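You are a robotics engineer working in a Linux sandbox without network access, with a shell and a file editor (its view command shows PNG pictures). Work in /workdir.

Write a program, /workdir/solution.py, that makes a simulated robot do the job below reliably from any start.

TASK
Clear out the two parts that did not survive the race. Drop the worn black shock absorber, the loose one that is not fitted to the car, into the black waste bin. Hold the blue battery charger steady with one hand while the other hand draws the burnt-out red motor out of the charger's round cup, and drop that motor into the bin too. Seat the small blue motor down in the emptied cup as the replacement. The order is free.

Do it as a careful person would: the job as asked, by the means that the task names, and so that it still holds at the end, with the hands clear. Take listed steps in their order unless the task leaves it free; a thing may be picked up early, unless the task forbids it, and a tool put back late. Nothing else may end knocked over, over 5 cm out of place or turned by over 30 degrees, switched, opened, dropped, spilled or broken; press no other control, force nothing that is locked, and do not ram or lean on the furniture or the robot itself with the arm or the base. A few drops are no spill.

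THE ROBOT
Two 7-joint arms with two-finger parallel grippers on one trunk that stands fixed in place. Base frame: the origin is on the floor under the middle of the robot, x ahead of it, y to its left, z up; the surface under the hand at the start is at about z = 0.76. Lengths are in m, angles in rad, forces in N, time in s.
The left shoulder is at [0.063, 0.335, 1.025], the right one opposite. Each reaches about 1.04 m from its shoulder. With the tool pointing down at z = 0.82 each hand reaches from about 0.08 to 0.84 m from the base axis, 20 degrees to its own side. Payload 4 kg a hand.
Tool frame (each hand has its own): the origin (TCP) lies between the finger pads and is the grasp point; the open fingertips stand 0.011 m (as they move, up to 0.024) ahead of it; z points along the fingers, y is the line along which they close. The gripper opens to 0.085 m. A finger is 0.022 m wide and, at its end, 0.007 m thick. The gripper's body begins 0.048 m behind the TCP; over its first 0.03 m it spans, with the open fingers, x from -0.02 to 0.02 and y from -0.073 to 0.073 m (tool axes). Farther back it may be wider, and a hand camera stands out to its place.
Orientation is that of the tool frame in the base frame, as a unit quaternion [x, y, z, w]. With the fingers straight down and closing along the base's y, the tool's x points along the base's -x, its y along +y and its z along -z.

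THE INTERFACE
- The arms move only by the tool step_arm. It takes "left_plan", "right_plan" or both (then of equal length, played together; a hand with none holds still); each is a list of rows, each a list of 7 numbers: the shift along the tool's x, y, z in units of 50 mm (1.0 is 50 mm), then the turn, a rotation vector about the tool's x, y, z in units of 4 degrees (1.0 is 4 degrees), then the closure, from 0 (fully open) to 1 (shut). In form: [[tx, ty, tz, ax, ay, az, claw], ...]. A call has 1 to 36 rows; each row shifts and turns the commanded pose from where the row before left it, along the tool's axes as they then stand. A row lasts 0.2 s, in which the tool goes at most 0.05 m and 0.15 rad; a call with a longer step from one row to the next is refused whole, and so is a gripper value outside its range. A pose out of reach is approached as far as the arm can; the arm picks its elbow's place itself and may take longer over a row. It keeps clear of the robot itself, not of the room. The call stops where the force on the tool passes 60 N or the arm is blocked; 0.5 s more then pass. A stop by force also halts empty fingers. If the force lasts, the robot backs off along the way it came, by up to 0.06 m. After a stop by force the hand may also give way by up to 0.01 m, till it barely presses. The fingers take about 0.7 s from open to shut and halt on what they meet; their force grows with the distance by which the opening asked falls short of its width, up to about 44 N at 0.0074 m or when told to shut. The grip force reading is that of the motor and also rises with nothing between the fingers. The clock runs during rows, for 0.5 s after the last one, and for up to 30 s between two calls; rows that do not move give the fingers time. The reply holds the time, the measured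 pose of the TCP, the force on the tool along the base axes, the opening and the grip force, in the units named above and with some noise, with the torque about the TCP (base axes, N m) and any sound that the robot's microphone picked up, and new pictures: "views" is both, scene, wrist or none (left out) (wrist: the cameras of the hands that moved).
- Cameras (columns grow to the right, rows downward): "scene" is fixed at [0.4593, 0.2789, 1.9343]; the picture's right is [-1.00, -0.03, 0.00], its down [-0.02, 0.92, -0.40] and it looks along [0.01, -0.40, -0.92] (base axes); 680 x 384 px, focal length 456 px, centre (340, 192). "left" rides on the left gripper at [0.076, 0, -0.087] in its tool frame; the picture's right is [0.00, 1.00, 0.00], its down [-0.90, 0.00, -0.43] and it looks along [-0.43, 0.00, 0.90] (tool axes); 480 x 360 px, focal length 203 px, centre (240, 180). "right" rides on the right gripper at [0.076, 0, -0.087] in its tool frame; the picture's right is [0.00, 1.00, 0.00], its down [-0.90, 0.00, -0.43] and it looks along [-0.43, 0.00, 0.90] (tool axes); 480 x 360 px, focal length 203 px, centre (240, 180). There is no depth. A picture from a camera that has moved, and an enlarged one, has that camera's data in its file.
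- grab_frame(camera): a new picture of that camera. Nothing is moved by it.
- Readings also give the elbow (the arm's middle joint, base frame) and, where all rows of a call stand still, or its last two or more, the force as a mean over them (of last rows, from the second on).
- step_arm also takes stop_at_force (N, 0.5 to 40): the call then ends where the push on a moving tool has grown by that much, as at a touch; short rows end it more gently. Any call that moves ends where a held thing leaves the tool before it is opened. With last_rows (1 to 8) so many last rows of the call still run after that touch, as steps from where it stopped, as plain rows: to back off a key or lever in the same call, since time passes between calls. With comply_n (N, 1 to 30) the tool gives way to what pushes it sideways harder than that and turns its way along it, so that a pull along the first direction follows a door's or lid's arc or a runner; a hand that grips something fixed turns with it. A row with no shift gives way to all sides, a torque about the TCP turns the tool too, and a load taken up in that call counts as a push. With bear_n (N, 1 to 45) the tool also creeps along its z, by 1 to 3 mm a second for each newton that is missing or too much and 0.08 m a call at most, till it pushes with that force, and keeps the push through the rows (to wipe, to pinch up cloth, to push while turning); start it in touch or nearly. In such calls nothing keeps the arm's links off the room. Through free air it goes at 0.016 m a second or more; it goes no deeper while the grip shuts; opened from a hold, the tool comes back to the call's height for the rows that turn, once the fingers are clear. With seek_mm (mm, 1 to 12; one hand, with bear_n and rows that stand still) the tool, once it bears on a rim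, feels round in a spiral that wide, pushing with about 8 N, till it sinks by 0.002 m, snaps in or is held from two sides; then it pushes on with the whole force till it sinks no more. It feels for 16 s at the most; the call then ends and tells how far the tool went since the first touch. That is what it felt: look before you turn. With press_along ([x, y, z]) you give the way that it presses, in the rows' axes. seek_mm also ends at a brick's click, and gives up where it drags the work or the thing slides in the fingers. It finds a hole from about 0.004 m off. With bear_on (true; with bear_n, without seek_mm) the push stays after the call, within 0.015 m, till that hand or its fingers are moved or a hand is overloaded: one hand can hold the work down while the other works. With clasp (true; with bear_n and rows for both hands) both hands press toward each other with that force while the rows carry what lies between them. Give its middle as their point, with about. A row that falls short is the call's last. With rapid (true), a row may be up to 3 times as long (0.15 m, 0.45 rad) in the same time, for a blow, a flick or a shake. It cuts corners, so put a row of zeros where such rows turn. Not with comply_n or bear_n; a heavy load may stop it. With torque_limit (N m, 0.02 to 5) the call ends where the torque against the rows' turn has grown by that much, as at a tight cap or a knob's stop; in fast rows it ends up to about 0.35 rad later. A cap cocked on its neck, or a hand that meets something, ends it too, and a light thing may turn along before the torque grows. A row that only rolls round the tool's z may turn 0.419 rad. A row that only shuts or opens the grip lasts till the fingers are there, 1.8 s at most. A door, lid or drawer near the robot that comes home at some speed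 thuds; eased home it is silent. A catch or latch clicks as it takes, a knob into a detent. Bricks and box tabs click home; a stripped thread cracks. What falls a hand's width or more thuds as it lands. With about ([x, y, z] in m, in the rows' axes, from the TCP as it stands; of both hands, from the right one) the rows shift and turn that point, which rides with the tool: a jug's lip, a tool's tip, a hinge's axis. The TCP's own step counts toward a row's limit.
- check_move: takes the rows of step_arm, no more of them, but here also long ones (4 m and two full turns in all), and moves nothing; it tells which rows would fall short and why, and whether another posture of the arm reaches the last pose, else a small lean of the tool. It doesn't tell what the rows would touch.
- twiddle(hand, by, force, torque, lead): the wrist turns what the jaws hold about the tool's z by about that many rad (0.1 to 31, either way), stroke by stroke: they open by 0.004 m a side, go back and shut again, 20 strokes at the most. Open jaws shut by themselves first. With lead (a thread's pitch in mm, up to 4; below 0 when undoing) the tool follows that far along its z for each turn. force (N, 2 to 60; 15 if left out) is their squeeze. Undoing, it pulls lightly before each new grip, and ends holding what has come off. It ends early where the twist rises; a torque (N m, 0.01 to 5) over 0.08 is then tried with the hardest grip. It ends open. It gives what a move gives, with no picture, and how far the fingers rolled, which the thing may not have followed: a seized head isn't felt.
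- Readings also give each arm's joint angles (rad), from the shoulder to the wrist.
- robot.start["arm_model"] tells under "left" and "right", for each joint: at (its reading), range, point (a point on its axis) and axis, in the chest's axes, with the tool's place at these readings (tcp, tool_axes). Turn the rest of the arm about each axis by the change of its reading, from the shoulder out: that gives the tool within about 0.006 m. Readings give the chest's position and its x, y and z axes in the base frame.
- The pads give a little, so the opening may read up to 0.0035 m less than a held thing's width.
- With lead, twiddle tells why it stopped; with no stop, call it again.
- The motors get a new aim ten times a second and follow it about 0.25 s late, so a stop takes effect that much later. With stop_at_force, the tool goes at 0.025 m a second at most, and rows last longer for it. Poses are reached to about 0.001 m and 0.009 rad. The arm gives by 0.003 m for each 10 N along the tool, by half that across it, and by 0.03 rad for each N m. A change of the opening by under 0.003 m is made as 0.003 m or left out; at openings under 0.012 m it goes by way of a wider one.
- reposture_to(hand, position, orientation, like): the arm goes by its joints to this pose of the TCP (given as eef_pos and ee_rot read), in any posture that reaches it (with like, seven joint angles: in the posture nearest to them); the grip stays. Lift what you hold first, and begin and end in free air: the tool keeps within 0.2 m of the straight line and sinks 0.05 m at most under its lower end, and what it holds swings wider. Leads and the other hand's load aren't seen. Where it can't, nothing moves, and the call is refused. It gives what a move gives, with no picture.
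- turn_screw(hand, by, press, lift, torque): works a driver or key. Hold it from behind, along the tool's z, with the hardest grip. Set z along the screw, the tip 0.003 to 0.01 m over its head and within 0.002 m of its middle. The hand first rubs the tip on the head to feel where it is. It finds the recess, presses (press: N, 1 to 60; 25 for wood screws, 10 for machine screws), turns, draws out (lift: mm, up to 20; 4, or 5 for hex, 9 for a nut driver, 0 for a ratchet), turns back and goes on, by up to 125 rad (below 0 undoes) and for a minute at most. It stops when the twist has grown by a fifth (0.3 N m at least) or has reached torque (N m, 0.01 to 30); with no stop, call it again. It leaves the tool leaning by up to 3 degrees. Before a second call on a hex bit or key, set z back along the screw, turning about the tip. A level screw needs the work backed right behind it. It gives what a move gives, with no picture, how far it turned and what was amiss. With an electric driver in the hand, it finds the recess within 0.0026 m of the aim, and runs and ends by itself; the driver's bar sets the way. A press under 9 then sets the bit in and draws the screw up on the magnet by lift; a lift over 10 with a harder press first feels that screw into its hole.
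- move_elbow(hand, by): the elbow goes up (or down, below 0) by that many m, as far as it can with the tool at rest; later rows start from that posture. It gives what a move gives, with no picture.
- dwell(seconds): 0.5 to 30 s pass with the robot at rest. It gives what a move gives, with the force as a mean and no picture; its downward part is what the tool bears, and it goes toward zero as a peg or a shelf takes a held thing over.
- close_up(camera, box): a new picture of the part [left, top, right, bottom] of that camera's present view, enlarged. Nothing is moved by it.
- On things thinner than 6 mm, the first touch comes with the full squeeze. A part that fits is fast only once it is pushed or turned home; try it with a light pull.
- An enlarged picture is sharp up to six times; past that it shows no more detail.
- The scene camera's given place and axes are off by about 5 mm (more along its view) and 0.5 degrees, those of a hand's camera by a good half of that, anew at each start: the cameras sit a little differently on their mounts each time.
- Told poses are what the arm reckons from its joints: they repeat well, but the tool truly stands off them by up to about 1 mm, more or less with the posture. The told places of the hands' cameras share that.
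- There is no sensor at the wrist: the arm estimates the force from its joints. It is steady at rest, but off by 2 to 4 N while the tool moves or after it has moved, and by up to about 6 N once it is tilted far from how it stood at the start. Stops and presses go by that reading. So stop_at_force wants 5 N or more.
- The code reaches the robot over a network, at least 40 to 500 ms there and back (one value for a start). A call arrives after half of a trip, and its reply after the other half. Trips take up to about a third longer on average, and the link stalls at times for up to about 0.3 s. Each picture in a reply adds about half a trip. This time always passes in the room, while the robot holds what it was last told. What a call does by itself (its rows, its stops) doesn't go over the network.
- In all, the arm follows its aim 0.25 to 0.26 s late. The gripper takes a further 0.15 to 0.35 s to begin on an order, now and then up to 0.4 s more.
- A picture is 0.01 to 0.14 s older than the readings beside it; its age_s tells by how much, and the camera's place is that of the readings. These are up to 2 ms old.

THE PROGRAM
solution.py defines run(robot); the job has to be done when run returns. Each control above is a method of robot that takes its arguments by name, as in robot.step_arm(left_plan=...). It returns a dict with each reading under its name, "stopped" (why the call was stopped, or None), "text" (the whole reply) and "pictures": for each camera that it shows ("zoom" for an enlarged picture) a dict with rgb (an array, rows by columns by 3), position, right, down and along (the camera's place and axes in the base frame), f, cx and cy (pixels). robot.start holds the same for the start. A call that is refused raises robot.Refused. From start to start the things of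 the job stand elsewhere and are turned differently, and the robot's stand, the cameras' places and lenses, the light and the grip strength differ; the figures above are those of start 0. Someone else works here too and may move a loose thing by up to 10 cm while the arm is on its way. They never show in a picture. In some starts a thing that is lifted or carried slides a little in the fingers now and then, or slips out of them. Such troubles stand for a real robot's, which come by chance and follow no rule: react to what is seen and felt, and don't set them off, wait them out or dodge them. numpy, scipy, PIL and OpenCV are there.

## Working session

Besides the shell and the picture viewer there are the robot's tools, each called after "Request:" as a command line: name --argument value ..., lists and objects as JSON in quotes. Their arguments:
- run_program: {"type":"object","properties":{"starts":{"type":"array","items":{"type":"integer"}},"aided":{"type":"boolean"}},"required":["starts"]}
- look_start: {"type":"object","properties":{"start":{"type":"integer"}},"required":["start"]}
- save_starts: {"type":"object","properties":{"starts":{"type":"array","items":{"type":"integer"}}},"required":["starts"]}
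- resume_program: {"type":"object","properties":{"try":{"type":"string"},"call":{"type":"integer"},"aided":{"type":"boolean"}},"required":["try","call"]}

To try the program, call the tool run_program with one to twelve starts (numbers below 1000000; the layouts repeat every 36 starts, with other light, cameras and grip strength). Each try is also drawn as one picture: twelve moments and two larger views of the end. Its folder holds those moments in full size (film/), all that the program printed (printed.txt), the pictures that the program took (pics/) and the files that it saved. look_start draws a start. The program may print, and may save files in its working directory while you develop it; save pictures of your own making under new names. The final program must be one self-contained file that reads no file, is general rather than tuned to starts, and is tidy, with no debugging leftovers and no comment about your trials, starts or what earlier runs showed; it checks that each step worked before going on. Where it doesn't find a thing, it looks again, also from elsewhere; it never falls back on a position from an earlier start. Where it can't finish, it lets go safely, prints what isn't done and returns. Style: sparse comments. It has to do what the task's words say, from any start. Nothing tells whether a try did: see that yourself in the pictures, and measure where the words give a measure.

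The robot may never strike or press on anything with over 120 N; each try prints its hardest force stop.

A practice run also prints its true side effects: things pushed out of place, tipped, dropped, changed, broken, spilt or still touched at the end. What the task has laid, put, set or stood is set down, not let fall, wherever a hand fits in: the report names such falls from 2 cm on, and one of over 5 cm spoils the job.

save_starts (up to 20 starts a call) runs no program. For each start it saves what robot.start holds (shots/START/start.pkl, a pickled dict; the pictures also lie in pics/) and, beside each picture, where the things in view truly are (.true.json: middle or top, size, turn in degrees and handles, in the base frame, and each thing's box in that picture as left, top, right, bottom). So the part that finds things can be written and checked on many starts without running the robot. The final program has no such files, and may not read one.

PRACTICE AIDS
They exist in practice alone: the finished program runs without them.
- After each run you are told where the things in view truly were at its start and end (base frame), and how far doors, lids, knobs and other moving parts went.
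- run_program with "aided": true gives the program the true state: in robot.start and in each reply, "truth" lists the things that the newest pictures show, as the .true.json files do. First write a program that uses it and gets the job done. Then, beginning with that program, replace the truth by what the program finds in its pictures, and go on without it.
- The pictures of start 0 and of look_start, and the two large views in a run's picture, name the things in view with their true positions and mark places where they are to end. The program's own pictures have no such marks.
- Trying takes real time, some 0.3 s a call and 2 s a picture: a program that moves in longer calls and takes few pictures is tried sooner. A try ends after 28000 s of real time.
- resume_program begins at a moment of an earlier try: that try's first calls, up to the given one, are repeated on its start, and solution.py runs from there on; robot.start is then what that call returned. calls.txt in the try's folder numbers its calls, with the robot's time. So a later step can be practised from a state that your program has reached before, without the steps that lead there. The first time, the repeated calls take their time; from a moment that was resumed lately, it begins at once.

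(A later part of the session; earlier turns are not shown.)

Request:
run_program --starts '[36000,46803,57606,68409,79212,90015,100818,111621,122424,133227,144030,154833]'

```text
start 36000: the program ran to its end; ended at 176 s after 98 calls; force stops 0; side effects: none; picture: runs/035_start36000/film.png
truly, at the start (base frame, m): shock absorber middle [0.834, -0.078, 0.781], turned -90.0 degrees; waste bin middle [0.415, -0.238, 0.895], turned -76.0 degrees; battery charger middle [0.609, 0.106, 0.79], turned -174.0 degrees; electric motor middle [0.552, 0.121, 0.829], turned -174.0 degrees; electric motor middle [0.864, 0.167, 0.8], turned -70.0 degrees; charger motor cup top [0.552, 0.121, 0.802], turned -174.0 degrees
truly, at the end (base frame, m): shock absorber middle [0.443, -0.288, 0.772], turned 79.0 degrees; waste bin middle [0.415, -0.238, 0.895], turned -76.0 degrees; battery charger middle [0.609, 0.106, 0.79], turned -174.0 degrees; electric motor middle [0.408, -0.184, 0.782], turned -166.0 degrees; electric motor middle [0.553, 0.122, 0.829], turned -80.0 degrees; charger motor cup top [0.552, 0.122, 0.802], turned -174.0 degrees; motor shaft middle [0.553, 0.122, 0.836], turned to 0.0 degrees (shut 0.0, open 360.0); charger mode dial middle [0.648, 0.165, 0.81], turned to 0.0 degrees (shut 0.0, open 120.0); charger start key middle [0.598, 0.16, 0.802], slid to -0.0 (shut 0.0, open 0.002); front right car wheel middle [0.656, -0.177, 0.793], turned to -0.0 degrees (shut 0.0, open 360.0); front suspension arm middle [0.651, -0.212, 0.782], turned to -0.0 degrees (shut 0.0, open 6.0); battery charger cord middle [0.539, -0.021, 0.789]; charger plug middle [0.626, -0.013, 0.781], turned -89.0 degrees; front suspension arm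 middle [0.645, -0.291, 0.782], turned to -0.0 degrees (shut 0.0, open 6.0); front left car wheel middle [0.644, -0.326, 0.793], turned to -0.0 degrees (shut 0.0, open 360.0)
truly, parts that move: charger mode dial turns from 0 (shut) to 120 (open) degrees: 0 at the start, 0 to 0 on the way, 0 at the end; charger start key slides from 0 (shut) to 2 (open) mm: -0 at the start, -0 to -0 on the way, -0 at the end; motor shaft turns from 0 (shut) to 360 (open) degrees: -0 at the start, -0.2 to -0 on the way, 0 at the end; motor shaft turns from 0 (shut) to 360 (open) degrees: -0 at the start, -0 to -0 on the way, -0 at the end; motor shaft turns from 0 (shut) to 360 (open) degrees: -0 at the start, -0 to -0 on the way, -0 at the end; front right car wheel turns from 0 (shut) to 360 (open) degrees: -0 at the start, -0 to -0 on the way, -0 at the end; front left car wheel turns from 0 (shut) to 360 (open) degrees: -0 at the start, -0 to -0 on the way, -0 at the end; front suspension arm turns from 0 (shut) to 6 (open) degrees: -0 at the start, -0 to -0 on the way, -0 at the end
Done: the shock absorber and the red motor are in the bin, and the blue motor is in the cup.

start 46803: the program ran to its end; ended at 218 s after 132 calls; force stops 0; side effects: none; picture: runs/035_start46803/film.png
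truly, at the start (base frame, m): shock absorber middle [0.834, -0.178, 0.781], turned -90.0 degrees; waste bin middle [0.277, -0.16, 0.895], turned 97.0 degrees; battery charger middle [0.579, 0.053, 0.79], turned -103.0 degrees; electric motor middle [0.545, 0.004, 0.829], turned -103.0 degrees; electric motor middle [0.811, 0.057, 0.8], turned -14.0 degrees; charger motor cup top [0.545, 0.004, 0.802], turned -103.0 degrees
truly, at the end (base frame, m): waste bin middle [0.277, -0.16, 0.895], turned 97.0 degrees; battery charger middle [0.579, 0.053, 0.79], turned -103.0 degrees; electric motor middle [0.546, 0.005, 0.829], turned -8.0 degrees; charger motor cup top [0.545, 0.004, 0.802], turned -103.0 degrees; spray bottle trigger middle [0.835, -0.622, 0.985], turned to -0.0 degrees (shut 0.0, open 20.0); oil bottle cap middle [0.755, -0.63, 0.863], turned -90.0 degrees; motor shaft middle [0.546, 0.005, 0.836], turned to -0.0 degrees (shut 0.0, open 360.0); charger mode dial middle [0.537, 0.109, 0.81], turned to 0.0 degrees (shut 0.0, open 120.0); upper washers drawer middle [0.93, 0.219, 1.008], slid to 0.0 (shut 0.0, open 0.125); charger start key middle [0.524, 0.061, 0.802], slid to -0.0 (shut 0.0, open 0.002); front left car wheel middle [0.644, -0.426, 0.793], turned to -0.0 degrees (shut 0.0, open 360.0); upper wheel nuts drawer middle [0.93, 0.316, 1.008], slid to 0.0 (shut 0.0, open 0.125); measuring cup middle [0.67, -0.625, 0.79], turned -90.0 degrees; lower washers drawer middle [0.93, 0.219, 0.935], slid to 0.0 (shut 0.0, open 0.125); shock oil bottle middle [0.755, -0.63, 0.814], turned -90.0 degrees; front suspension arm middle [0.645, -0.391, 0.782], turned to -0.0 degrees (shut 0.0, open 6.0)
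truly, parts that move: motor shaft turns from 0 (shut) to 360 (open) degrees: 0 at the start, 0 to 0 on the way, -0 at the end; lower washers drawer slides from 0 (shut) to 125 (open) mm: 0 at the start, 0 to 0 on the way, 0 at the end; upper washers drawer slides from 0 (shut) to 125 (open) mm: 0 at the start, 0 to 0 on the way, 0 at the end; upper bearings drawer slides from 0 (shut) to 125 (open) mm: 0 at the start, 0 to 0 on the way, 0 at the end; lower bearings drawer slides from 0 (shut) to 125 (open) mm: 0 at the start, 0 to 0 on the way, 0 at the end; charger mode dial turns from 0 (shut) to 120 (open) degrees: 0 at the start, 0 to 0 on the way, 0 at the end; charger start key slides from 0 (shut) to 2 (open) mm: -0 at the start, -0 to -0 on the way, -0 at the end; motor shaft turns from 0 (shut) to 360 (open) degrees: -0 at the start, -0 to -0 on the way, -0 at the end
Done: the shock absorber and the red motor are in the bin, and the blue motor is in the cup.

start 57606: the program ran to its end; ended at 241 s after 145 calls; force stops 0; side effects: none; picture: runs/035_start57606/film.png
truly, at the start (base frame, m): shock absorber middle [0.884, -0.128, 0.781], turned -90.0 degrees; waste bin middle [0.437, -0.133, 0.895], turned 53.0 degrees; battery charger middle [0.708, 0.027, 0.79], turned 95.0 degrees; electric motor middle [0.725, 0.084, 0.829], turned 95.0 degrees; electric motor middle [0.865, 0.17, 0.8], turned -91.0 degrees; charger motor cup top [0.725, 0.083, 0.802], turned 95.0 degrees
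truly, at the end (base frame, m): shock absorber middle [0.445, -0.191, 0.772], turned 86.0 degrees; waste bin middle [0.437, -0.133, 0.895], turned 53.0 degrees; battery charger middle [0.708, 0.027, 0.79], turned 95.0 degrees; electric motor middle [0.413, -0.089, 0.782], turned 28.0 degrees; electric motor middle [0.725, 0.082, 0.829], turned -96.0 degrees; motor shaft middle [0.725, 0.082, 0.836], turned to 0.0 degrees (shut 0.0, open 360.0); battery charger cord middle [0.733, 0.034, 0.808]; charger start key middle [0.762, 0.037, 0.802], slid to -0.0 (shut 0.0, open 0.002)
truly, parts that move: front left car wheel turns from 0 (shut) to 360 (open) degrees: -0 at the start, -0 to -0 on the way, -0 at the end; front suspension arm turns from 0 (shut) to 6 (open) degrees: -0 at the start, -0 to -0 on the way, -0 at the end; front suspension arm turns from 0 (shut) to 6 (open) degrees: -0 at the start, -0 to -0 on the way, -0 at the end; front right car wheel turns from 0 (shut) to 360 (open) degrees: -0 at the start, -0 to -0 on the way, -0 at the end; spur gear turns from 0 (shut) to 360 (open) degrees: -0 at the start, -0 to -0 on the way, -0 at the end; charger mode dial turns from 0 (shut) to 120 (open) degrees: 0 at the start, 0 to 0 on the way, 0 at the end; charger start key slides from 0 (shut) to 2 (open) mm: -0 at the start, -0 to -0 on the way, -0 at the end; front suspension arm turns from 0 (shut) to 6 (open) degrees: -0 at the start, -0 to -0 on the way, -0 at the end
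Done: the shock absorber and the red motor are in the bin, and the blue motor is in the cup.

start 68409: the program ran to its end; ended at 187 s after 99 calls; force stops 0; side effects: none; picture: runs/035_start68409/film.png
truly, at the start (base frame, m): shock absorber middle [0.884, -0.128, 0.781], turned -90.0 degrees; waste bin middle [0.378, -0.165, 0.895], turned 120.0 degrees; battery charger middle [0.643, -0.013, 0.79], turned -180.0 degrees; electric motor middle [0.588, 0.009, 0.829], turned -180.0 degrees; electric motor middle [0.932, 0.083, 0.8], turned -95.0 degrees; charger motor cup top [0.588, 0.009, 0.802], turned -180.0 degrees
truly, at the end (base frame, m): shock absorber middle [0.429, -0.145, 0.772], turned -158.0 degrees; waste bin middle [0.378, -0.165, 0.895], turned 120.0 degrees; battery charger middle [0.643, -0.013, 0.79], turned -180.0 degrees; electric motor middle [0.377, -0.174, 0.791], turned -134.0 degrees; electric motor middle [0.589, 0.009, 0.829], turned -128.0 degrees; motor shaft middle [0.589, 0.009, 0.836], turned to 0.0 degrees (shut 0.0, open 360.0); charger plug middle [0.607, -0.157, 0.781], turned -90.0 degrees; charger start key middle [0.638, 0.042, 0.802], slid to -0.0 (shut 0.0, open 0.002); charger mode dial middle [0.688, 0.041, 0.81], turned to 0.0 degrees (shut 0.0, open 120.0); battery charger cord middle [0.536, -0.135, 0.778]; front right car wheel middle [0.706, -0.227, 0.793], turned to -0.0 degrees (shut 0.0, open 360.0); front suspension arm middle [0.701, -0.262, 0.782], turned to -0.0 degrees (shut 0.0, open 6.0)
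truly, parts that move: charger mode dial turns from 0 (shut) to 120 (open) degrees: 0 at the start, 0 to 0 on the way, 0 at the end; charger start key slides from 0 (shut) to 2 (open) mm: -0 at the start, -0 to -0 on the way, -0 at the end; motor shaft turns from 0 (shut) to 360 (open) degrees: -0 at the start, -0 to -0 on the way, 0 at the end; front right car wheel turns from 0 (shut) to 360 (open) degrees: -0 at the start, -0 to -0 on the way, -0 at the end; front suspension arm turns from 0 (shut) to 6 (open) degrees: -0 at the start, -0 to -0 on the way, -0 at the end; right steering hub turns from -18 (shut) to 18 (open) degrees: -0 at the start, -0 to -0 on the way, -0 at the end; front suspension arm turns from 0 (shut) to 6 (open) degrees: -0 at the start, -0 to -0 on the way, -0 at the end; front suspension arm turns from 0 (shut) to 6 (open) degrees: -0 at the start, -0 to -0 on the way, -0 at the end
Done: the shock absorber and the red motor are in the bin, and the blue motor is in the cup.

start 79212: the program ran to its end; ended at 189 s after 90 calls; force stops 0; side effects: none; picture: runs/035_start79212/film.png
truly, at the start (base frame, m): shock absorber middle [0.834, -0.028, 0.781], turned -90.0 degrees; waste bin middle [0.331, -0.09, 0.895], turned -64.0 degrees; battery charger middle [0.615, 0.166, 0.79], turned -79.0 degrees; electric motor middle [0.604, 0.108, 0.829], turned -79.0 degrees; electric motor middle [0.877, 0.256, 0.8], turned -117.0 degrees; charger motor cup top [0.604, 0.108, 0.802], turned -79.0 degrees
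truly, at the end (base frame, m): shock absorber middle [0.314, -0.056, 0.772], turned 100.0 degrees; waste bin middle [0.332, -0.091, 0.895], turned -64.0 degrees; battery charger middle [0.615, 0.166, 0.79], turned -79.0 degrees; electric motor middle [0.604, 0.109, 0.829], turned -92.0 degrees; charger motor cup top [0.604, 0.108, 0.802], turned -79.0 degrees
truly, parts that move: motor shaft turns from 0 (shut) to 360 (open) degrees: -0 at the start, -0 to 1.3 on the way, 0 at the end; motor shaft turns from 0 (shut) to 360 (open) degrees: -0 at the start, -0 to -0 on the way, -0 at the end; motor shaft turns from 0 (shut) to 360 (open) degrees: -0 at the start, -0 to -0 on the way, -0 at the end; charger mode dial turns from 0 (shut) to 120 (open) degrees: 0 at the start, 0 to 0 on the way, 0 at the end; charger start key slides from 0 (shut) to 2 (open) mm: -0 at the start, -0 to -0 on the way, -0 at the end; lower washers drawer slides from 0 (shut) to 125 (open) mm: 0 at the start, 0 to 0 on the way, 0 at the end; upper bearings drawer slides from 0 (shut) to 125 (open) mm: 0 at the start, 0 to 0 on the way, 0 at the end; front right car wheel turns from 0 (shut) to 360 (open) degrees: -0 at the start, -0 to -0 on the way, -0 at the end
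Done: the shock absorber and the red motor are in the bin, and the blue motor is in the cup.

start 90015: the program ran to its end; ended at 242 s after 114 calls; force stops 0; side effects: none; picture: runs/035_start90015/film.png
truly, at the start (base frame, m): shock absorber middle [0.783, -0.101, 0.769], turned 3.0 degrees; waste bin middle [0.408, -0.281, 0.895], turned 65.0 degrees; battery charger middle [0.508, 0.066, 0.79], turned -38.0 degrees; electric motor middle [0.537, 0.014, 0.829], turned -38.0 degrees; electric motor middle [0.919, 0.164, 0.8], turned -56.0 degrees; charger motor cup top [0.537, 0.014, 0.802], turned -38.0 degrees; charger mode dial middle [0.439, 0.052, 0.81], turned to 0.0 degrees (shut 0.0, open 120.0)
truly, at the end (base frame, m): shock absorber middle [0.404, -0.249, 0.772], turned -102.0 degrees; waste bin middle [0.409, -0.281, 0.895], turned 66.0 degrees; battery charger middle [0.508, 0.066, 0.79], turned -39.0 degrees; electric motor middle [0.456, -0.274, 0.782], turned 81.0 degrees; electric motor middle [0.535, 0.013, 0.829], turned -56.0 degrees; spray bottle trigger middle [0.835, -0.522, 0.985], turned to -0.0 degrees (shut 0.0, open 20.0); oil bottle cap middle [0.755, -0.53, 0.863], turned -90.0 degrees; motor shaft middle [0.535, 0.013, 0.836], turned to -0.0 degrees (shut 0.0, open 360.0); measuring cup middle [0.67, -0.525, 0.79], turned -90.0 degrees; charger mode dial middle [0.439, 0.052, 0.81], turned to 0.0 degrees (shut 0.0, open 120.0); upper washers drawer middle [0.93, 0.319, 1.008], slid to 0.0 (shut 0.0, open 0.125); shock oil bottle middle [0.755, -0.53, 0.814], turned -90.0 degrees; battery pack middle [0.575, -0.56, 0.771], turned -87.0 degrees; charger start key middle [0.477, 0.02,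 0.802], slid to -0.0 (shut 0.0, open 0.002); battery charger cord middle [0.701, 0.066, 0.79]; battery pack middle [0.505, -0.57, 0.771], turned -94.0 degrees
truly, parts that move: charger mode dial turns from 0 (shut) to 120 (open) degrees: 0 at the start, 0 to 0 on the way, 0 at the end; motor shaft turns from 0 (shut) to 360 (open) degrees: -0 at the start, -0.9 to -0 on the way, -0 at the end; charger start key slides from 0 (shut) to 2 (open) mm: -0 at the start, -0 to -0 on the way, -0 at the end; front right car wheel turns from 0 (shut) to 360 (open) degrees: -0 at the start, -0 to -0 on the way, -0 at the end; front suspension arm turns from 0 (shut) to 6 (open) degrees: -0 at the start, -0 to -0 on the way, -0 at the end; right steering hub turns from -18 (shut) to 18 (open) degrees: -0 at the start, -0 to -0 on the way, -0 at the end; front suspension arm turns from 0 (shut) to 6 (open) degrees: -0 at the start, -0 to -0 on the way, -0 at the end; front suspension arm turns from 0 (shut) to 6 (open) degrees: -0 at the start, -0 to -0 on the way, -0 at the end
Done: the shock absorber and the red motor are in the bin, and the blue motor is in the cup.

start 100818: the program ran to its end; ended at 191 s after 107 calls; force stops 0; side effects: none; picture: runs/035_start100818/film.png
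truly, at the start (base frame, m): shock absorber middle [0.834, -0.128, 0.781], turned -90.0 degrees; waste bin middle [0.358, -0.274, 0.895], turned -86.0 degrees; battery charger middle [0.563, 0.13, 0.79], turned 172.0 degrees; electric motor middle [0.512, 0.159, 0.829], turned 172.0 degrees; electric motor middle [0.865, 0.134, 0.8], turned 163.0 degrees; charger motor cup top [0.512, 0.159, 0.802], turned 172.0 degrees
truly, at the end (base frame, m): shock absorber middle [0.358, -0.274, 0.771], turned -100.0 degrees; waste bin middle [0.358, -0.273, 0.895], turned -86.0 degrees; battery charger middle [0.563, 0.13, 0.79], turned 172.0 degrees; electric motor middle [0.35, -0.216, 0.782], turned -174.0 degrees; electric motor middle [0.513, 0.159, 0.829], turned -167.0 degrees; motor shaft middle [0.513, 0.159, 0.836], turned to -0.0 degrees (shut 0.0, open 360.0); charger mode dial middle [0.615, 0.177, 0.81], turned to 0.0 degrees (shut 0.0, open 120.0); charger start key middle [0.566, 0.185, 0.802], slid to -0.0 (shut 0.0, open 0.002); upper washers drawer middle [0.93, 0.269, 1.008], slid to 0.0 (shut 0.0, open 0.125); charger plug middle [0.516, -0.006, 0.781], turned -87.0 degrees; lower washers drawer middle [0.93, 0.269, 0.935], slid to 0.0 (shut 0.0, open 0.125)
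truly, parts that move: charger mode dial turns from 0 (shut) to 120 (open) degrees: 0 at the start, 0 to 0 on the way, 0 at the end; motor shaft turns from 0 (shut) to 360 (open) degrees: 0 at the start, 0 to 0.5 on the way, -0 at the end; upper wheel nuts drawer slides from 0 (shut) to 125 (open) mm: 0 at the start, 0 to 0 on the way, 0 at the end; upper washers drawer slides from 0 (shut) to 125 (open) mm: 0 at the start, 0 to 0 on the way, 0 at the end; drive pins drawer slides from 0 (shut) to 125 (open) mm: 0 at the start, 0 to 0 on the way, 0 at the end; lower washers drawer slides from 0 (shut) to 125 (open) mm: 0 at the start, 0 to 0 on the way, 0 at the end; lower wheel nuts drawer slides from 0 (shut) to 125 (open) mm: 0 at the start, 0 to 0 on the way, 0 at the end; upper bearings drawer slides from 0 (shut) to 125 (open) mm: 0 at the start, 0 to 0 on the way, 0 at the end
Done: the shock absorber and the red motor are in the bin, and the blue motor is in the cup.

start 111621: the program ran to its end; ended at 169 s after 100 calls; force stops 0; side effects: none; picture: runs/035_start111621/film.png
truly, at the start (base frame, m): shock absorber middle [0.834, 0.022, 0.781], turned -90.0 degrees; waste bin middle [0.359, -0.08, 0.895], turned -9.0 degrees; battery charger middle [0.635, 0.143, 0.79], turned -113.0 degrees; electric motor middle [0.593, 0.101, 0.829], turned -113.0 degrees; electric motor middle [0.859, 0.222, 0.8], turned 38.0 degrees; charger motor cup top [0.593, 0.101, 0.802], turned -113.0 degrees
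truly, at the end (base frame, m): shock absorber middle [0.366, -0.076, 0.772], turned 85.0 degrees; waste bin middle [0.359, -0.08, 0.895], turned -9.0 degrees; battery charger middle [0.635, 0.143, 0.79], turned -113.0 degrees; electric motor middle [0.392, -0.118, 0.782], turned -130.0 degrees; electric motor middle [0.595, 0.101, 0.829], turned 7.0 degrees; charger motor cup top [0.593, 0.101, 0.802], turned -113.0 degrees; upper washers drawer middle [0.93, 0.419, 1.008], slid to 0.0 (shut 0.0, open 0.125); upper wheel nuts drawer middle [0.93, 0.516, 1.008], slid to 0.0 (shut 0.0, open 0.125); charger mode dial middle [0.603, 0.206, 0.81], turned to 0.0 degrees (shut 0.0, open 120.0); lower washers drawer middle [0.93, 0.419, 0.935], slid to 0.0 (shut 0.0, open 0.125); motor shaft middle [0.595, 0.101, 0.836], turned to -0.0 degrees (shut 0.0, open 360.0); charger start key middle [0.583, 0.16, 0.802], slid to -0.0 (shut 0.0, open 0.002); lower wheel nuts drawer middle [0.93, 0.516, 0.935], slid to 0.0 (shut 0.0, open 0.125); sponge middle [0.59, 0.48, 0.776]
truly, parts that move: motor shaft turns from 0 (shut) to 360 (open) degrees: 0 at the start, -0.2 to 0 on the way, -0 at the end; charger mode dial turns from 0 (shut) to 120 (open) degrees: 0 at the start, 0 to 0 on the way, 0 at the end; charger start key slides from 0 (shut) to 2 (open) mm: -0 at the start, -0 to -0 on the way, -0 at the end; motor shaft turns from 0 (shut) to 360 (open) degrees: 0 at the start, 0 to 0 on the way, 0 at the end; motor shaft turns from 0 (shut) to 360 (open) degrees: 0 at the start, 0 to 0 on the way, 0 at the end; front right car wheel turns from 0 (shut) to 360 (open) degrees: -0 at the start, -0 to -0 on the way, -0 at the end; front suspension arm turns from 0 (shut) to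 6 (open) degrees: -0 at the start, -0 to -0 on the way, -0 at the end; front left car wheel turns from 0 (shut) to 360 (open) degrees: -0 at the start, -0 to -0 on the way, -0 at the end
Done: the shock absorber and the red motor are in the bin, and the blue motor is in the cup.

start 122424: the program ran to its end; ended at 172 s after 94 calls; force stops 0; side effects: none; picture: runs/035_start122424/film.png
truly, at the start (base frame, m): shock absorber middle [0.834, -0.078, 0.781], turned -90.0 degrees; waste bin middle [0.34, -0.255, 0.895], turned 80.0 degrees; battery charger middle [0.45, 0.149, 0.79], turned -157.0 degrees; electric motor middle [0.391, 0.147, 0.829], turned -157.0 degrees; electric motor middle [0.789, 0.151, 0.8], turned -26.0 degrees; charger motor cup top [0.391, 0.147, 0.802], turned -157.0 degrees; charger start key middle [0.424, 0.197, 0.802], slid to -0.0 (shut 0.0, open 0.002); charger mode dial middle [0.47, 0.216, 0.81], turned to 0.0 degrees (shut 0.0, open 120.0)
truly, at the end (base frame, m): waste bin middle [0.339, -0.257, 0.895], turned 81.0 degrees; battery charger middle [0.45, 0.149, 0.79], turned -157.0 degrees; electric motor middle [0.392, 0.146, 0.829], turned 42.0 degrees; charger motor cup top [0.391, 0.147, 0.802], turned -157.0 degrees; spray bottle trigger middle [0.835, -0.522, 0.985], turned to -0.0 degrees (shut 0.0, open 20.0); oil bottle cap middle [0.755, -0.53, 0.863], turned -90.0 degrees; charger mode dial middle [0.47, 0.216, 0.81], turned to 0.0 degrees (shut 0.0, open 120.0); motor shaft middle [0.392, 0.146, 0.836], turned to -0.0 degrees (shut 0.0, open 360.0); measuring cup middle [0.67, -0.525, 0.79], turned -90.0 degrees; upper washers drawer middle [0.93, 0.319, 1.008], slid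 to 0.0 (shut 0.0, open 0.125); shock oil bottle middle [0.755, -0.53, 0.814], turned -90.0 degrees; battery pack middle [0.575, -0.56, 0.771], turned -87.0 degrees; charger start key middle [0.424, 0.197, 0.802], slid to -0.0 (shut 0.0, open 0.002); battery pack middle [0.505, -0.57, 0.771], turned -94.0 degrees; spray bottle middle [0.872, -0.522, 0.895], turned 0.0 degrees
truly, parts that move: charger start key slides from 0 (shut) to 2 (open) mm: -0 at the start, -0 to -0 on the way, -0 at the end; charger mode dial turns from 0 (shut) to 120 (open) degrees: 0 at the start, 0 to 0 on the way, 0 at the end; motor shaft turns from 0 (shut) to 360 (open) degrees: -0 at the start, -0 to 1.2 on the way, -0 at the end; front right car wheel turns from 0 (shut) to 360 (open) degrees: -0 at the start, -0 to -0 on the way, -0 at the end; motor shaft turns from 0 (shut) to 360 (open) degrees: -0 at the start, -0 to -0 on the way, -0 at the end; motor shaft turns from 0 (shut) to 360 (open) degrees: -0 at the start, -0 to -0 on the way, -0 at the end; front suspension arm turns from 0 (shut) to 6 (open) degrees: -0 at the start, -0 to -0 on the way, -0 at the end; front left car wheel turns from 0 (shut) to 360 (open) degrees: -0 at the start, -0 to -0 on the way, -0 at the end
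Done: the shock absorber and the red motor are in the bin, and the blue motor is in the cup.

start 133227: the program ran to its end; ended at 184 s after 98 calls; force stops 0; side effects: none; picture: runs/035_start133227/film.png
truly, at the start (base frame, m): shock absorber middle [0.884, -0.028, 0.781], turned -90.0 degrees; waste bin middle [0.431, -0.204, 0.895], turned -77.0 degrees; battery charger middle [0.701, 0.114, 0.79], turned 93.0 degrees; electric motor middle [0.719, 0.17, 0.829], turned 93.0 degrees; electric motor middle [0.992, 0.262, 0.8], turned 7.0 degrees; charger motor cup top [0.72, 0.17, 0.802], turned 93.0 degrees
truly, at the end (base frame, m): waste bin middle [0.431, -0.203, 0.895], turned -77.0 degrees; battery charger middle [0.7, 0.114, 0.79], turned 93.0 degrees; electric motor middle [0.72, 0.168, 0.829], turned 17.0 degrees; charger motor cup top [0.72, 0.17, 0.802], turned 93.0 degrees; motor shaft middle [0.72, 0.168, 0.836], turned to -0.0 degrees (shut 0.0, open 360.0); battery charger cord middle [0.722, 0.13, 0.806]; charger mode dial middle [0.757, 0.072, 0.81], turned to 0.0 degrees (shut 0.0, open 120.0); charger start key middle [0.755, 0.122, 0.802], slid to -0.0 (shut 0.0, open 0.002); spray bottle trigger middle [0.885, -0.472, 0.985], turned to -0.0 degrees (shut 0.0, open 20.0)
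truly, parts that move: charger mode dial turns from 0 (shut) to 120 (open) degrees: 0 at the start, 0 to 0 on the way, 0 at the end; charger start key slides from 0 (shut) to 2 (open) mm: -0 at the start, -0 to -0 on the way, -0 at the end; motor shaft turns from 0 (shut) to 360 (open) degrees: 0 at the start, -3.6 to 0 on the way, -0 at the end; front right car wheel turns from 0 (shut) to 360 (open) degrees: -0 at the start, -0 to -0 on the way, -0 at the end; motor shaft turns from 0 (shut) to 360 (open) degrees: 0 at the start, 0 to 0 on the way, 0 at the end; motor shaft turns from 0 (shut) to 360 (open) degrees: 0 at the start, 0 to 0 on the way, 0 at the end; front suspension arm turns from 0 (shut) to 6 (open) degrees: -0 at the start, -0 to -0 on the way, -0 at the end; front left car wheel turns from 0 (shut) to 360 (open) degrees: -0 at the start, -0 to -0 on the way, -0 at the end
Done: the shock absorber and the red motor are in the bin, and the blue motor is in the cup.

start 144030: the program ran to its end; ended at 187 s after 97 calls; force stops 0; side effects: none; picture: runs/035_start144030/film.png
truly, at the start (base frame, m): shock absorber middle [0.834, -0.078, 0.781], turned -90.0 degrees; waste bin middle [0.397, -0.27, 0.895], turned 154.0 degrees; battery charger middle [0.47, 0.085, 0.79], turned 131.0 degrees; electric motor middle [0.45, 0.141, 0.829], turned 131.0 degrees; electric motor middle [0.779, 0.108, 0.8], turned -148.0 degrees; charger motor cup top [0.45, 0.141, 0.802], turned 131.0 degrees
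truly, at the end (base frame, m): shock absorber middle [0.385, -0.291, 0.772], turned -23.0 degrees; waste bin middle [0.397, -0.27, 0.895], turned 154.0 degrees; battery charger middle [0.47, 0.085, 0.79], turned 131.0 degrees; electric motor middle [0.415, -0.219, 0.782], turned 173.0 degrees; electric motor middle [0.45, 0.14, 0.829], turned -152.0 degrees; charger motor cup top [0.45, 0.141, 0.802], turned 131.0 degrees; front right car wheel middle [0.656, -0.177, 0.793], turned to -0.0 degrees (shut 0.0, open 360.0); sponge middle [0.59, 0.38, 0.776]; front suspension arm middle [0.651, -0.212, 0.782], turned to -0.0 degrees (shut 0.0, open 6.0); battery pack middle [0.668, 0.37, 0.771], turned -82.0 degrees; front suspension arm middle [0.645, -0.291, 0.782], turned to -0.0 degrees (shut 0.0, open 6.0); motor shaft middle [0.45, 0.14, 0.836], turned to -0.0 degrees (shut 0.0, open 360.0); front left car wheel middle [0.644, -0.326, 0.793], turned to -0.0 degrees (shut 0.0, open 360.0)
truly, parts that move: lower washers drawer slides from 0 (shut) to 125 (open) mm: 0 at the start, 0 to 0 on the way, 0 at the end; upper bearings drawer slides from 0 (shut) to 125 (open) mm: 0 at the start, 0 to 0 on the way, 0 at the end; lower bearings drawer slides from 0 (shut) to 125 (open) mm: 0 at the start, 0 to 0 on the way, 0 at the end; lower wheel nuts drawer slides from 0 (shut) to 125 (open) mm: 0 at the start, 0 to 0 on the way, 0 at the end; upper spur gears drawer slides from 0 (shut) to 125 (open) mm: 0 at the start, 0 to 0 on the way, 0 at the end; motor shaft turns from 0 (shut) to 360 (open) degrees: -0 at the start, -1.8 to -0 on the way, -0 at the end; charger mode dial turns from 0 (shut) to 120 (open) degrees: 0 at the start, 0 to 0 on the way, 0 at the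 end; charger start key slides from 0 (shut) to 2 (open) mm: -0 at the start, -0 to -0 on the way, -0 at the end
Done: the shock absorber and the red motor are in the bin, and the blue motor is in the cup.

start 154833: the program ran to its end; ended at 203 s after 104 calls; force stops 0; side effects: none; picture: runs/035_start154833/film.png
truly, at the start (base frame, m): shock absorber middle [0.834, -0.028, 0.781], turned -90.0 degrees; waste bin middle [0.314, -0.182, 0.895], turned 78.0 degrees; battery charger middle [0.532, 0.23, 0.79], turned -179.0 degrees; electric motor middle [0.477, 0.251, 0.829], turned -179.0 degrees; electric motor middle [0.775, 0.134, 0.8], turned -98.0 degrees; charger motor cup top [0.477, 0.251, 0.802], turned -179.0 degrees
truly, at the end (base frame, m): shock absorber middle [0.25, -0.174, 0.772], turned 84.0 degrees; waste bin middle [0.314, -0.182, 0.895], turned 78.0 degrees; battery charger middle [0.532, 0.23, 0.79], turned -179.0 degrees; electric motor middle [0.343, -0.16, 0.791], turned 165.0 degrees; electric motor middle [0.477, 0.251, 0.829], turned -125.0 degrees; spray bottle trigger middle [0.835, -0.472, 0.985], turned to -0.0 degrees (shut 0.0, open 20.0); oil bottle cap middle [0.755, -0.48, 0.863], turned -90.0 degrees; measuring cup middle [0.67, -0.475, 0.79], turned -90.0 degrees; battery pack middle [0.575, -0.51, 0.771], turned -87.0 degrees; shock oil bottle middle [0.755, -0.48, 0.814], turned -90.0 degrees; sponge middle [0.59, 0.43, 0.776]; battery pack middle [0.505, -0.52, 0.771], turned -94.0 degrees; battery pack middle [0.668, 0.42, 0.771], turned -82.0 degrees
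truly, parts that move: charger mode dial turns from 0 (shut) to 120 (open) degrees: 0 at the start, 0 to 0 on the way, 0 at the end; motor shaft turns from 0 (shut) to 360 (open) degrees: 0 at the start, 0 to 0 on the way, -0 at the end; charger start key slides from 0 (shut) to 2 (open) mm: -0 at the start, -0 to -0 on the way, -0 at the end; motor shaft turns from 0 (shut) to 360 (open) degrees: 0 at the start, 0 to 0 on the way, 0 at the end; motor shaft turns from 0 (shut) to 360 (open) degrees: 0 at the start, 0 to 0 on the way, 0 at the end; motor shaft turns from 0 (shut) to 360 (open) degrees: 0 at the start, 0 to 0 on the way, 0 at the end; motor shaft turns from 0 (shut) to 360 (open) degrees: 0 at the start, 0 to 0 on the way, 0 at the end; front right car wheel turns from 0 (shut) to 360 (open) degrees: -0 at the start, -0 to -0 on the way, -0 at the end
Done: the shock absorber and the red motor are in the bin, and the blue motor is in the cup.
```

```bash
cd /workdir; ls; ls -d */ | head -50; ls runs 2>/dev/null | tail -20; cmp solution.py dev/clean.py && echo same
```

```text
dev
pics
runs
shots
solution.py
start0
v
dev/
pics/
runs/
shots/
start0/
v/
034_start154
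034_start155
034_start157
034_start159
034_start161
034_start167
034_start179
034_start207
035_start100818
035_start111621
035_start122424
035_start133227
035_start144030
035_start154833
035_start36000
035_start46803
035_start57606
035_start68409
035_start79212
035_start90015
same
```

```bash
cd /workdir/runs; for s in 46803 122424 133227 79212; do echo == $s; ls 035_start$s; ls 035_start$s/film; ls 035_start$s/pics | tail -12; cat 035_start$s/printed.txt; done; for d in 035_*; do echo $d $(grep -ci "left the tool" $d/calls.txt) $(wc -l < $d/calls.txt); done; head -20 035_start46803/calls.txt
```

```text
== 46803
calls.txt
film
film.png
pics
printed.txt
solution.py
00_0s.png
01_12s.png
02_33s.png
03_51s.png
04_62s.png
05_81s.png
06_99s.png
07_123s.png
08_143s.png
09_173s.png
10_195s.png
11_218s.png
147_left.json
147_left.png
148_zoom.json
148_zoom.png
150_zoom.json
150_zoom.png
155_left.json
155_left.png
156_zoom.json
156_zoom.png
157_zoom.json
157_zoom.png
Done: the shock absorber and the red motor are in the bin, and the blue motor is in the cup.
== 122424
calls.txt
film
film.png
pics
printed.txt
solution.py
00_0s.png
01_15s.png
02_29s.png
03_46s.png
04_59s.png
05_75s.png
06_89s.png
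07_105s.png
08_111s.png
09_134s.png
10_152s.png
11_172s.png
106_left.json
106_left.png
107_zoom.json
107_zoom.png
108_zoom.json
108_zoom.png
114_left.json
114_left.png
115_zoom.json
115_zoom.png
116_zoom.json
116_zoom.png
Done: the shock absorber and the red motor are in the bin, and the blue motor is in the cup.
== 133227
calls.txt
film
film.png
pics
printed.txt
solution.py
00_0s.png
01_13s.png
02_27s.png
03_44s.png
04_60s.png
05_73s.png
06_90s.png
07_104s.png
08_121s.png
09_145s.png
10_164s.png
11_184s.png
109_left.json
109_left.png
110_zoom.json
110_zoom.png
111_scene.json
111_scene.png
119_left.json
119_left.png
120_zoom.json
120_zoom.png
121_zoom.json
121_zoom.png
Done: the shock absorber and the red motor are in the bin, and the blue motor is in the cup.
== 79212
calls.txt
film
film.png
pics
printed.txt
solution.py
00_0s.png
01_14s.png
02_27s.png
03_44s.png
04_62s.png
05_68s.png
06_87s.png
07_100s.png
08_114s.png
09_141s.png
10_161s.png
11_189s.png
104_left.json
104_left.png
105_zoom.json
105_zoom.png
106_zoom.json
106_zoom.png
112_left.json
112_left.png
113_zoom.json
113_zoom.png
114_zoom.json
114_zoom.png
Done: the shock absorber and the red motor are in the bin, and the blue motor is in the cup.
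035_start100818 0 106
035_start111621 0 100
035_start122424 0 94
035_start133227 0 98
035_start144030 0 97
035_start154833 0 104
035_start36000 0 98
035_start46803 0 132
035_start57606 0 145
035_start68409 0 99
035_start79212 0 90
035_start90015 0 114
1 0.1 s grab_frame
2 0.2 s grab_frame
3 0.7 s grab_frame
4 6.5 s step_arm
5 12.0 s reposture_to
6 12.1 s grab_frame
7 12.5 s close_up
8 15.7 s reposture_to
9 15.8 s grab_frame
10 16.1 s close_up
11 20.6 s step_arm
12 23.2 s reposture_to
13 24.0 s step_arm
14 24.1 s grab_frame
15 24.2 s close_up
16 27.1 s step_arm
17 27.1 s grab_frame
18 29.2 s step_arm
19 29.2 s grab_frame
20 31.6 s step_arm
```

View /workdir/runs/035_start46803/film.png

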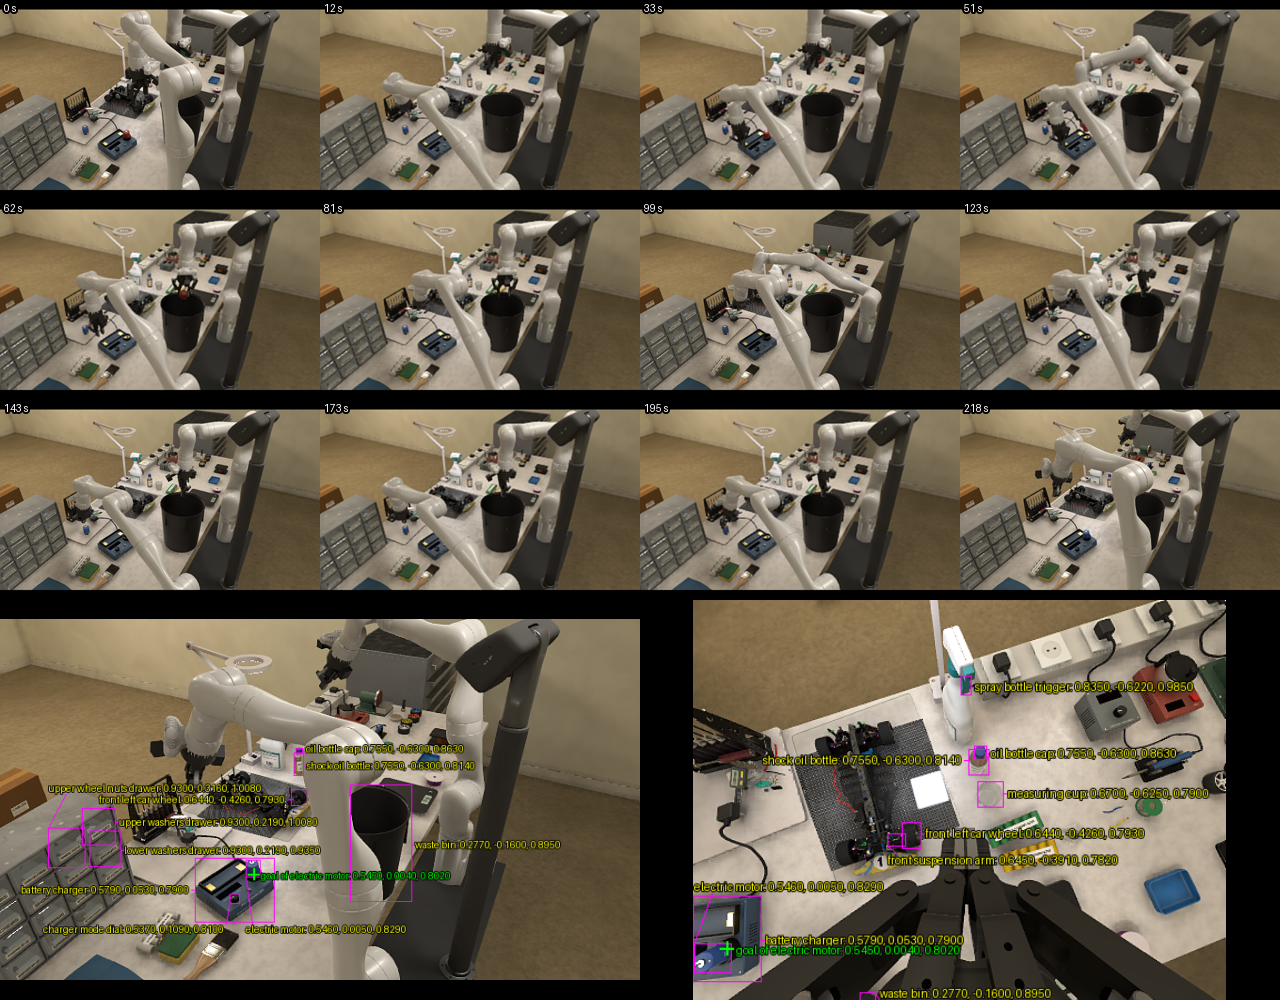

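```bash
cd /workdir; sed -n '/^def run/,$p' solution.py | head -80; grep -n "^def \|^class \|    def " solution.py | sed -n 1,200p
```

```text
def run(robot):
    job = Job(robot)
    undone = dict.fromkeys(("red", "shock", "blue"), "it was not begun")
    try:
        job.work(undone)
        for hand in HANDS:
            if job.pilot.pose(hand)[0][2] < 1.15:
                job.pilot.park(hand, job.sight.solids())
    except Exception as trouble:
        print(f"Stopped: {trouble}.")
    for name, reason in undone.items():
        print(f"Not done: the {NAMES[name]} is not in the {'cup' if name == 'blue' else 'bin'} ({reason}).")
    if not undone:
        print("Done: the shock absorber and the red motor are in the bin, and the blue motor is in the cup.")
52:def unit(v):
56:def turn(axis, angle):
60:def heading(angle):
64:def leaning(azimuth, tilt, roll=0.0):
69:def upright(x, y, z, yaw=0.0):
74:def yaw_of(pose):
78:def placed(pose, xy):
82:def local(pose, points):
86:def ramp(x, zero, one):
90:def grid(*ranges):
94:def within(rect, xy, margin=0.0):
99:def box(pose, x0, x1, y0, y1, top, bottom=0.7):
104:def post(xy, radius, top, bottom=0.7):
108:def distance_to(solids, points):
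123:def board_of(bench):
127:def bench_solids(pose):
137:def bin_solids(pose):
141:def bin_wall_solids(pose):
145:def charger_solids(pose):
151:def motor_solids(pose):
161:def shock_solids(pose):
170:def tip_reach(width):
175:def hand_balls(width):
191:class Arm:
194:    def __init__(self, model, chest, axes):
203:    def forward(self, q):
215:    def inverse(self, q, position, rotation, rounds, damping=1e-5):
228:    def postures(self, position, rotation, swivels=(-0.8, 0.0, 0.8)):
257:    def follow(self, q, positions, rotations):
267:    def slack(self, q):
271:    def body(self, q, balls):
282:def angle_about(axis, a, b):
287:def gap_between(centres, radii, other, other_radii):
294:class Trouble(Exception):
298:class NoWay(Trouble):
302:class Missing(Trouble):
306:class Upset(Trouble):
310:def other(hand):
314:def between(p0, r0, p1, r1, shares):
323:def joint_line(a, b):
327:class Pilot:
330:    def __init__(self, robot):
342:    def pose(self, hand):
345:    def joints(self, hand):
348:    def width(self, hand):
351:    def force(self, hand):
354:    def balls(self, hand):
357:    def body(self, hand, q=None):
360:    def clearance(self, hand, q, solids, balls=None, both=None):
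371:    def call(self, tool, **arguments):
380:    def rows(self, hand, positions, rotations, **options):
396:    def glide(self, hand, stations, pace=0.03, **options):
408:    def shift(self, hand, by, pace=0.03, **options):
411:    def stay(self, hand, count=1, **options):
414:    def grip(self, hand, width):
419:    def bear(self, hand, force, count=4, **options):
423:    def route(self, hand, goal, solids, both):
456:    def swing(self, hand, a, b, depth=0):
475:    def travel(self, hand, goal, solids, then=()):
491:    def make_way(self, hand, swept, solids):
498:    def park(self, hand, solids, mate=None):
523:def drum(kind, radius, z0, z1, centre=(0.0, 0.0), top_radius=None):
528:def slab(kind, x0, x1, y0, y1, z0, z1=None):
532:def joined(*parts):
536:def motor_looks(colour):
567:def middle_of(name):
571:def sort_colours(colour):
594:def lattice(step, count):
599:def fill(image, polygon, value):
603:def sample(image, pixels):
607:def rings(centres, radii):
617:class View:
620:    def __init__(self, picture, white, centres, radii):
635:    def bench_colour(self, colour):
643:    def project(self, points):
647:    def on_level(self, pixel, z):
651:    def outlines(self, name, pose):
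660:    def likeness(self, name, pose):
674:        def crop(image):
691:    def edges(self, name, pose, reach):
729:    def fit(self, name, pose, give, axes=np.eye(3), reach=0.005):
734:        def moved(x):
738:        def misses(x):
755:    def contrast(self, darker, lighter):
761:    def rim_near(self, point):
773:    def bench_error(self, bench):
784:    def blobs(self, kind, z):
792:def likeness(views, name, pose):
797:def polish(views, name, pose, step, swing=0.0, shares=(1, 0.5, 0.25)):
812:def overlay(views, name, z, level, cell, yaws, most=3):
838:def rests(name, level):
840:    def tipped(tilt, count):
849:def pointing(axis):
853:def best_first(found):
857:def mount_error(view, tool, width):
878:class Sight:
884:    def __init__(self, pilot):
892:    def solids(self, without=()):
896:    def cords_near(self, point, reach):
899:    def ground(self, point):
905:    def cup(self):
908:    def in_cup(self, name):
914:    def in_bin(self, point, margin):
917:    def board_edge(self):
929:    def note(self, name, pose):
937:    def view(self, camera, picture, load=True):
947:    def look(self, camera):
956:    def zoom(self, camera, view, name, pose, load=True):
964:    def orient(self):
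985:    def may_lie(self, view, point):
991:    def candidates(self, views, name):
1012:    def settle(self, view, name, pose):
1034:    def in_sight(self, view, name):
1040:    def forget(self, name):
1044:    def detect(self, name, hand, view):
1046:        def guesses():
1063:    def near_known(self, view, name):
1066:    def has_moved(self, name, hand):
1072:    def review(self, view, but):
1085:    def note_clutter(self, view):
1110:    def inspect(self, name, hand):
1118:    def search(self, name):
1139:    def need(self, name):
1143:    def look_down_on(self, point):
1169:    def follow_charger(self):
1178:    def follow_bin(self, camera):
1185:    def in_hand(self, hand, name, grasp, view):
1204:def tip_drop(rotation, width):
1210:def closing_room(position, rotation, widest, narrowest, solids):
1218:def camera_under(rotation):
1222:def motor_grips(pose):
1237:def shock_grips(pose, places, solids):
1253:def end_grips(name, pose, solids):
1265:class Reach:
1268:    def __init__(self, hand, index, position, rotation, width, trail, merit):
1274:class Handler:
1277:    def __init__(self, robot):
1283:    def reaches(self, hand, position, rotation, width, merit, solids, onward=UP * LIFT, most=40):
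1315:    def is_at(self, reach):
1319:    def come_to(self, reach):
1327:    def close_in(self, name, plan):
1352:    def pinch(self, name, reach, thinnest, thickest):
1371:    def back_out(self, reach, rise=0.0):
1381:    def take(self, name, reach):
1396:    def opening(self):
1399:    def set_grasp(self, grasp):
1405:    def let_go(self):
1409:    def check_hold(self, stopped=None):
1421:    def fall_risk(self, points):
1433:    def carry(self, position, rotation, merit):
1486:    def hover(self, position, rotation, merit):
1495:    def release(self, way):
1502:    def put_down(self):
1524:class Job(Handler):
1527:    def drop_poses(self):
1533:    def bin_merit(self, hand):
1542:    def lower_into_bin(self, lowest):
1557:    def throw_away(self):
1580:    def grip_reaches(self, name, hand, styles=None, most=40):
1606:    def waste_reaches(self, name, hands, most=20):
1615:    def push_reaches(self, hands):
1632:    def push_out(self):
1648:    def pick_up(self, name, plan):
1650:        def any_grip(hands):
1664:    def hold_reaches(self, hand):
1677:    def paired_holds(self, hands):
1696:    def draw_red(self):
1711:    def discard(self, name):
1727:    def blue_reaches(self, hands):
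1738:    def lower_into_cup(self):
1742:        def over_cup(gap):
1747:        def height():
1769:    def seat_blue(self):
1792:    def cup_is_free(self):
1797:    def free_hands(self):
1811:    def work(self, undone):
1840:def run(robot):
```

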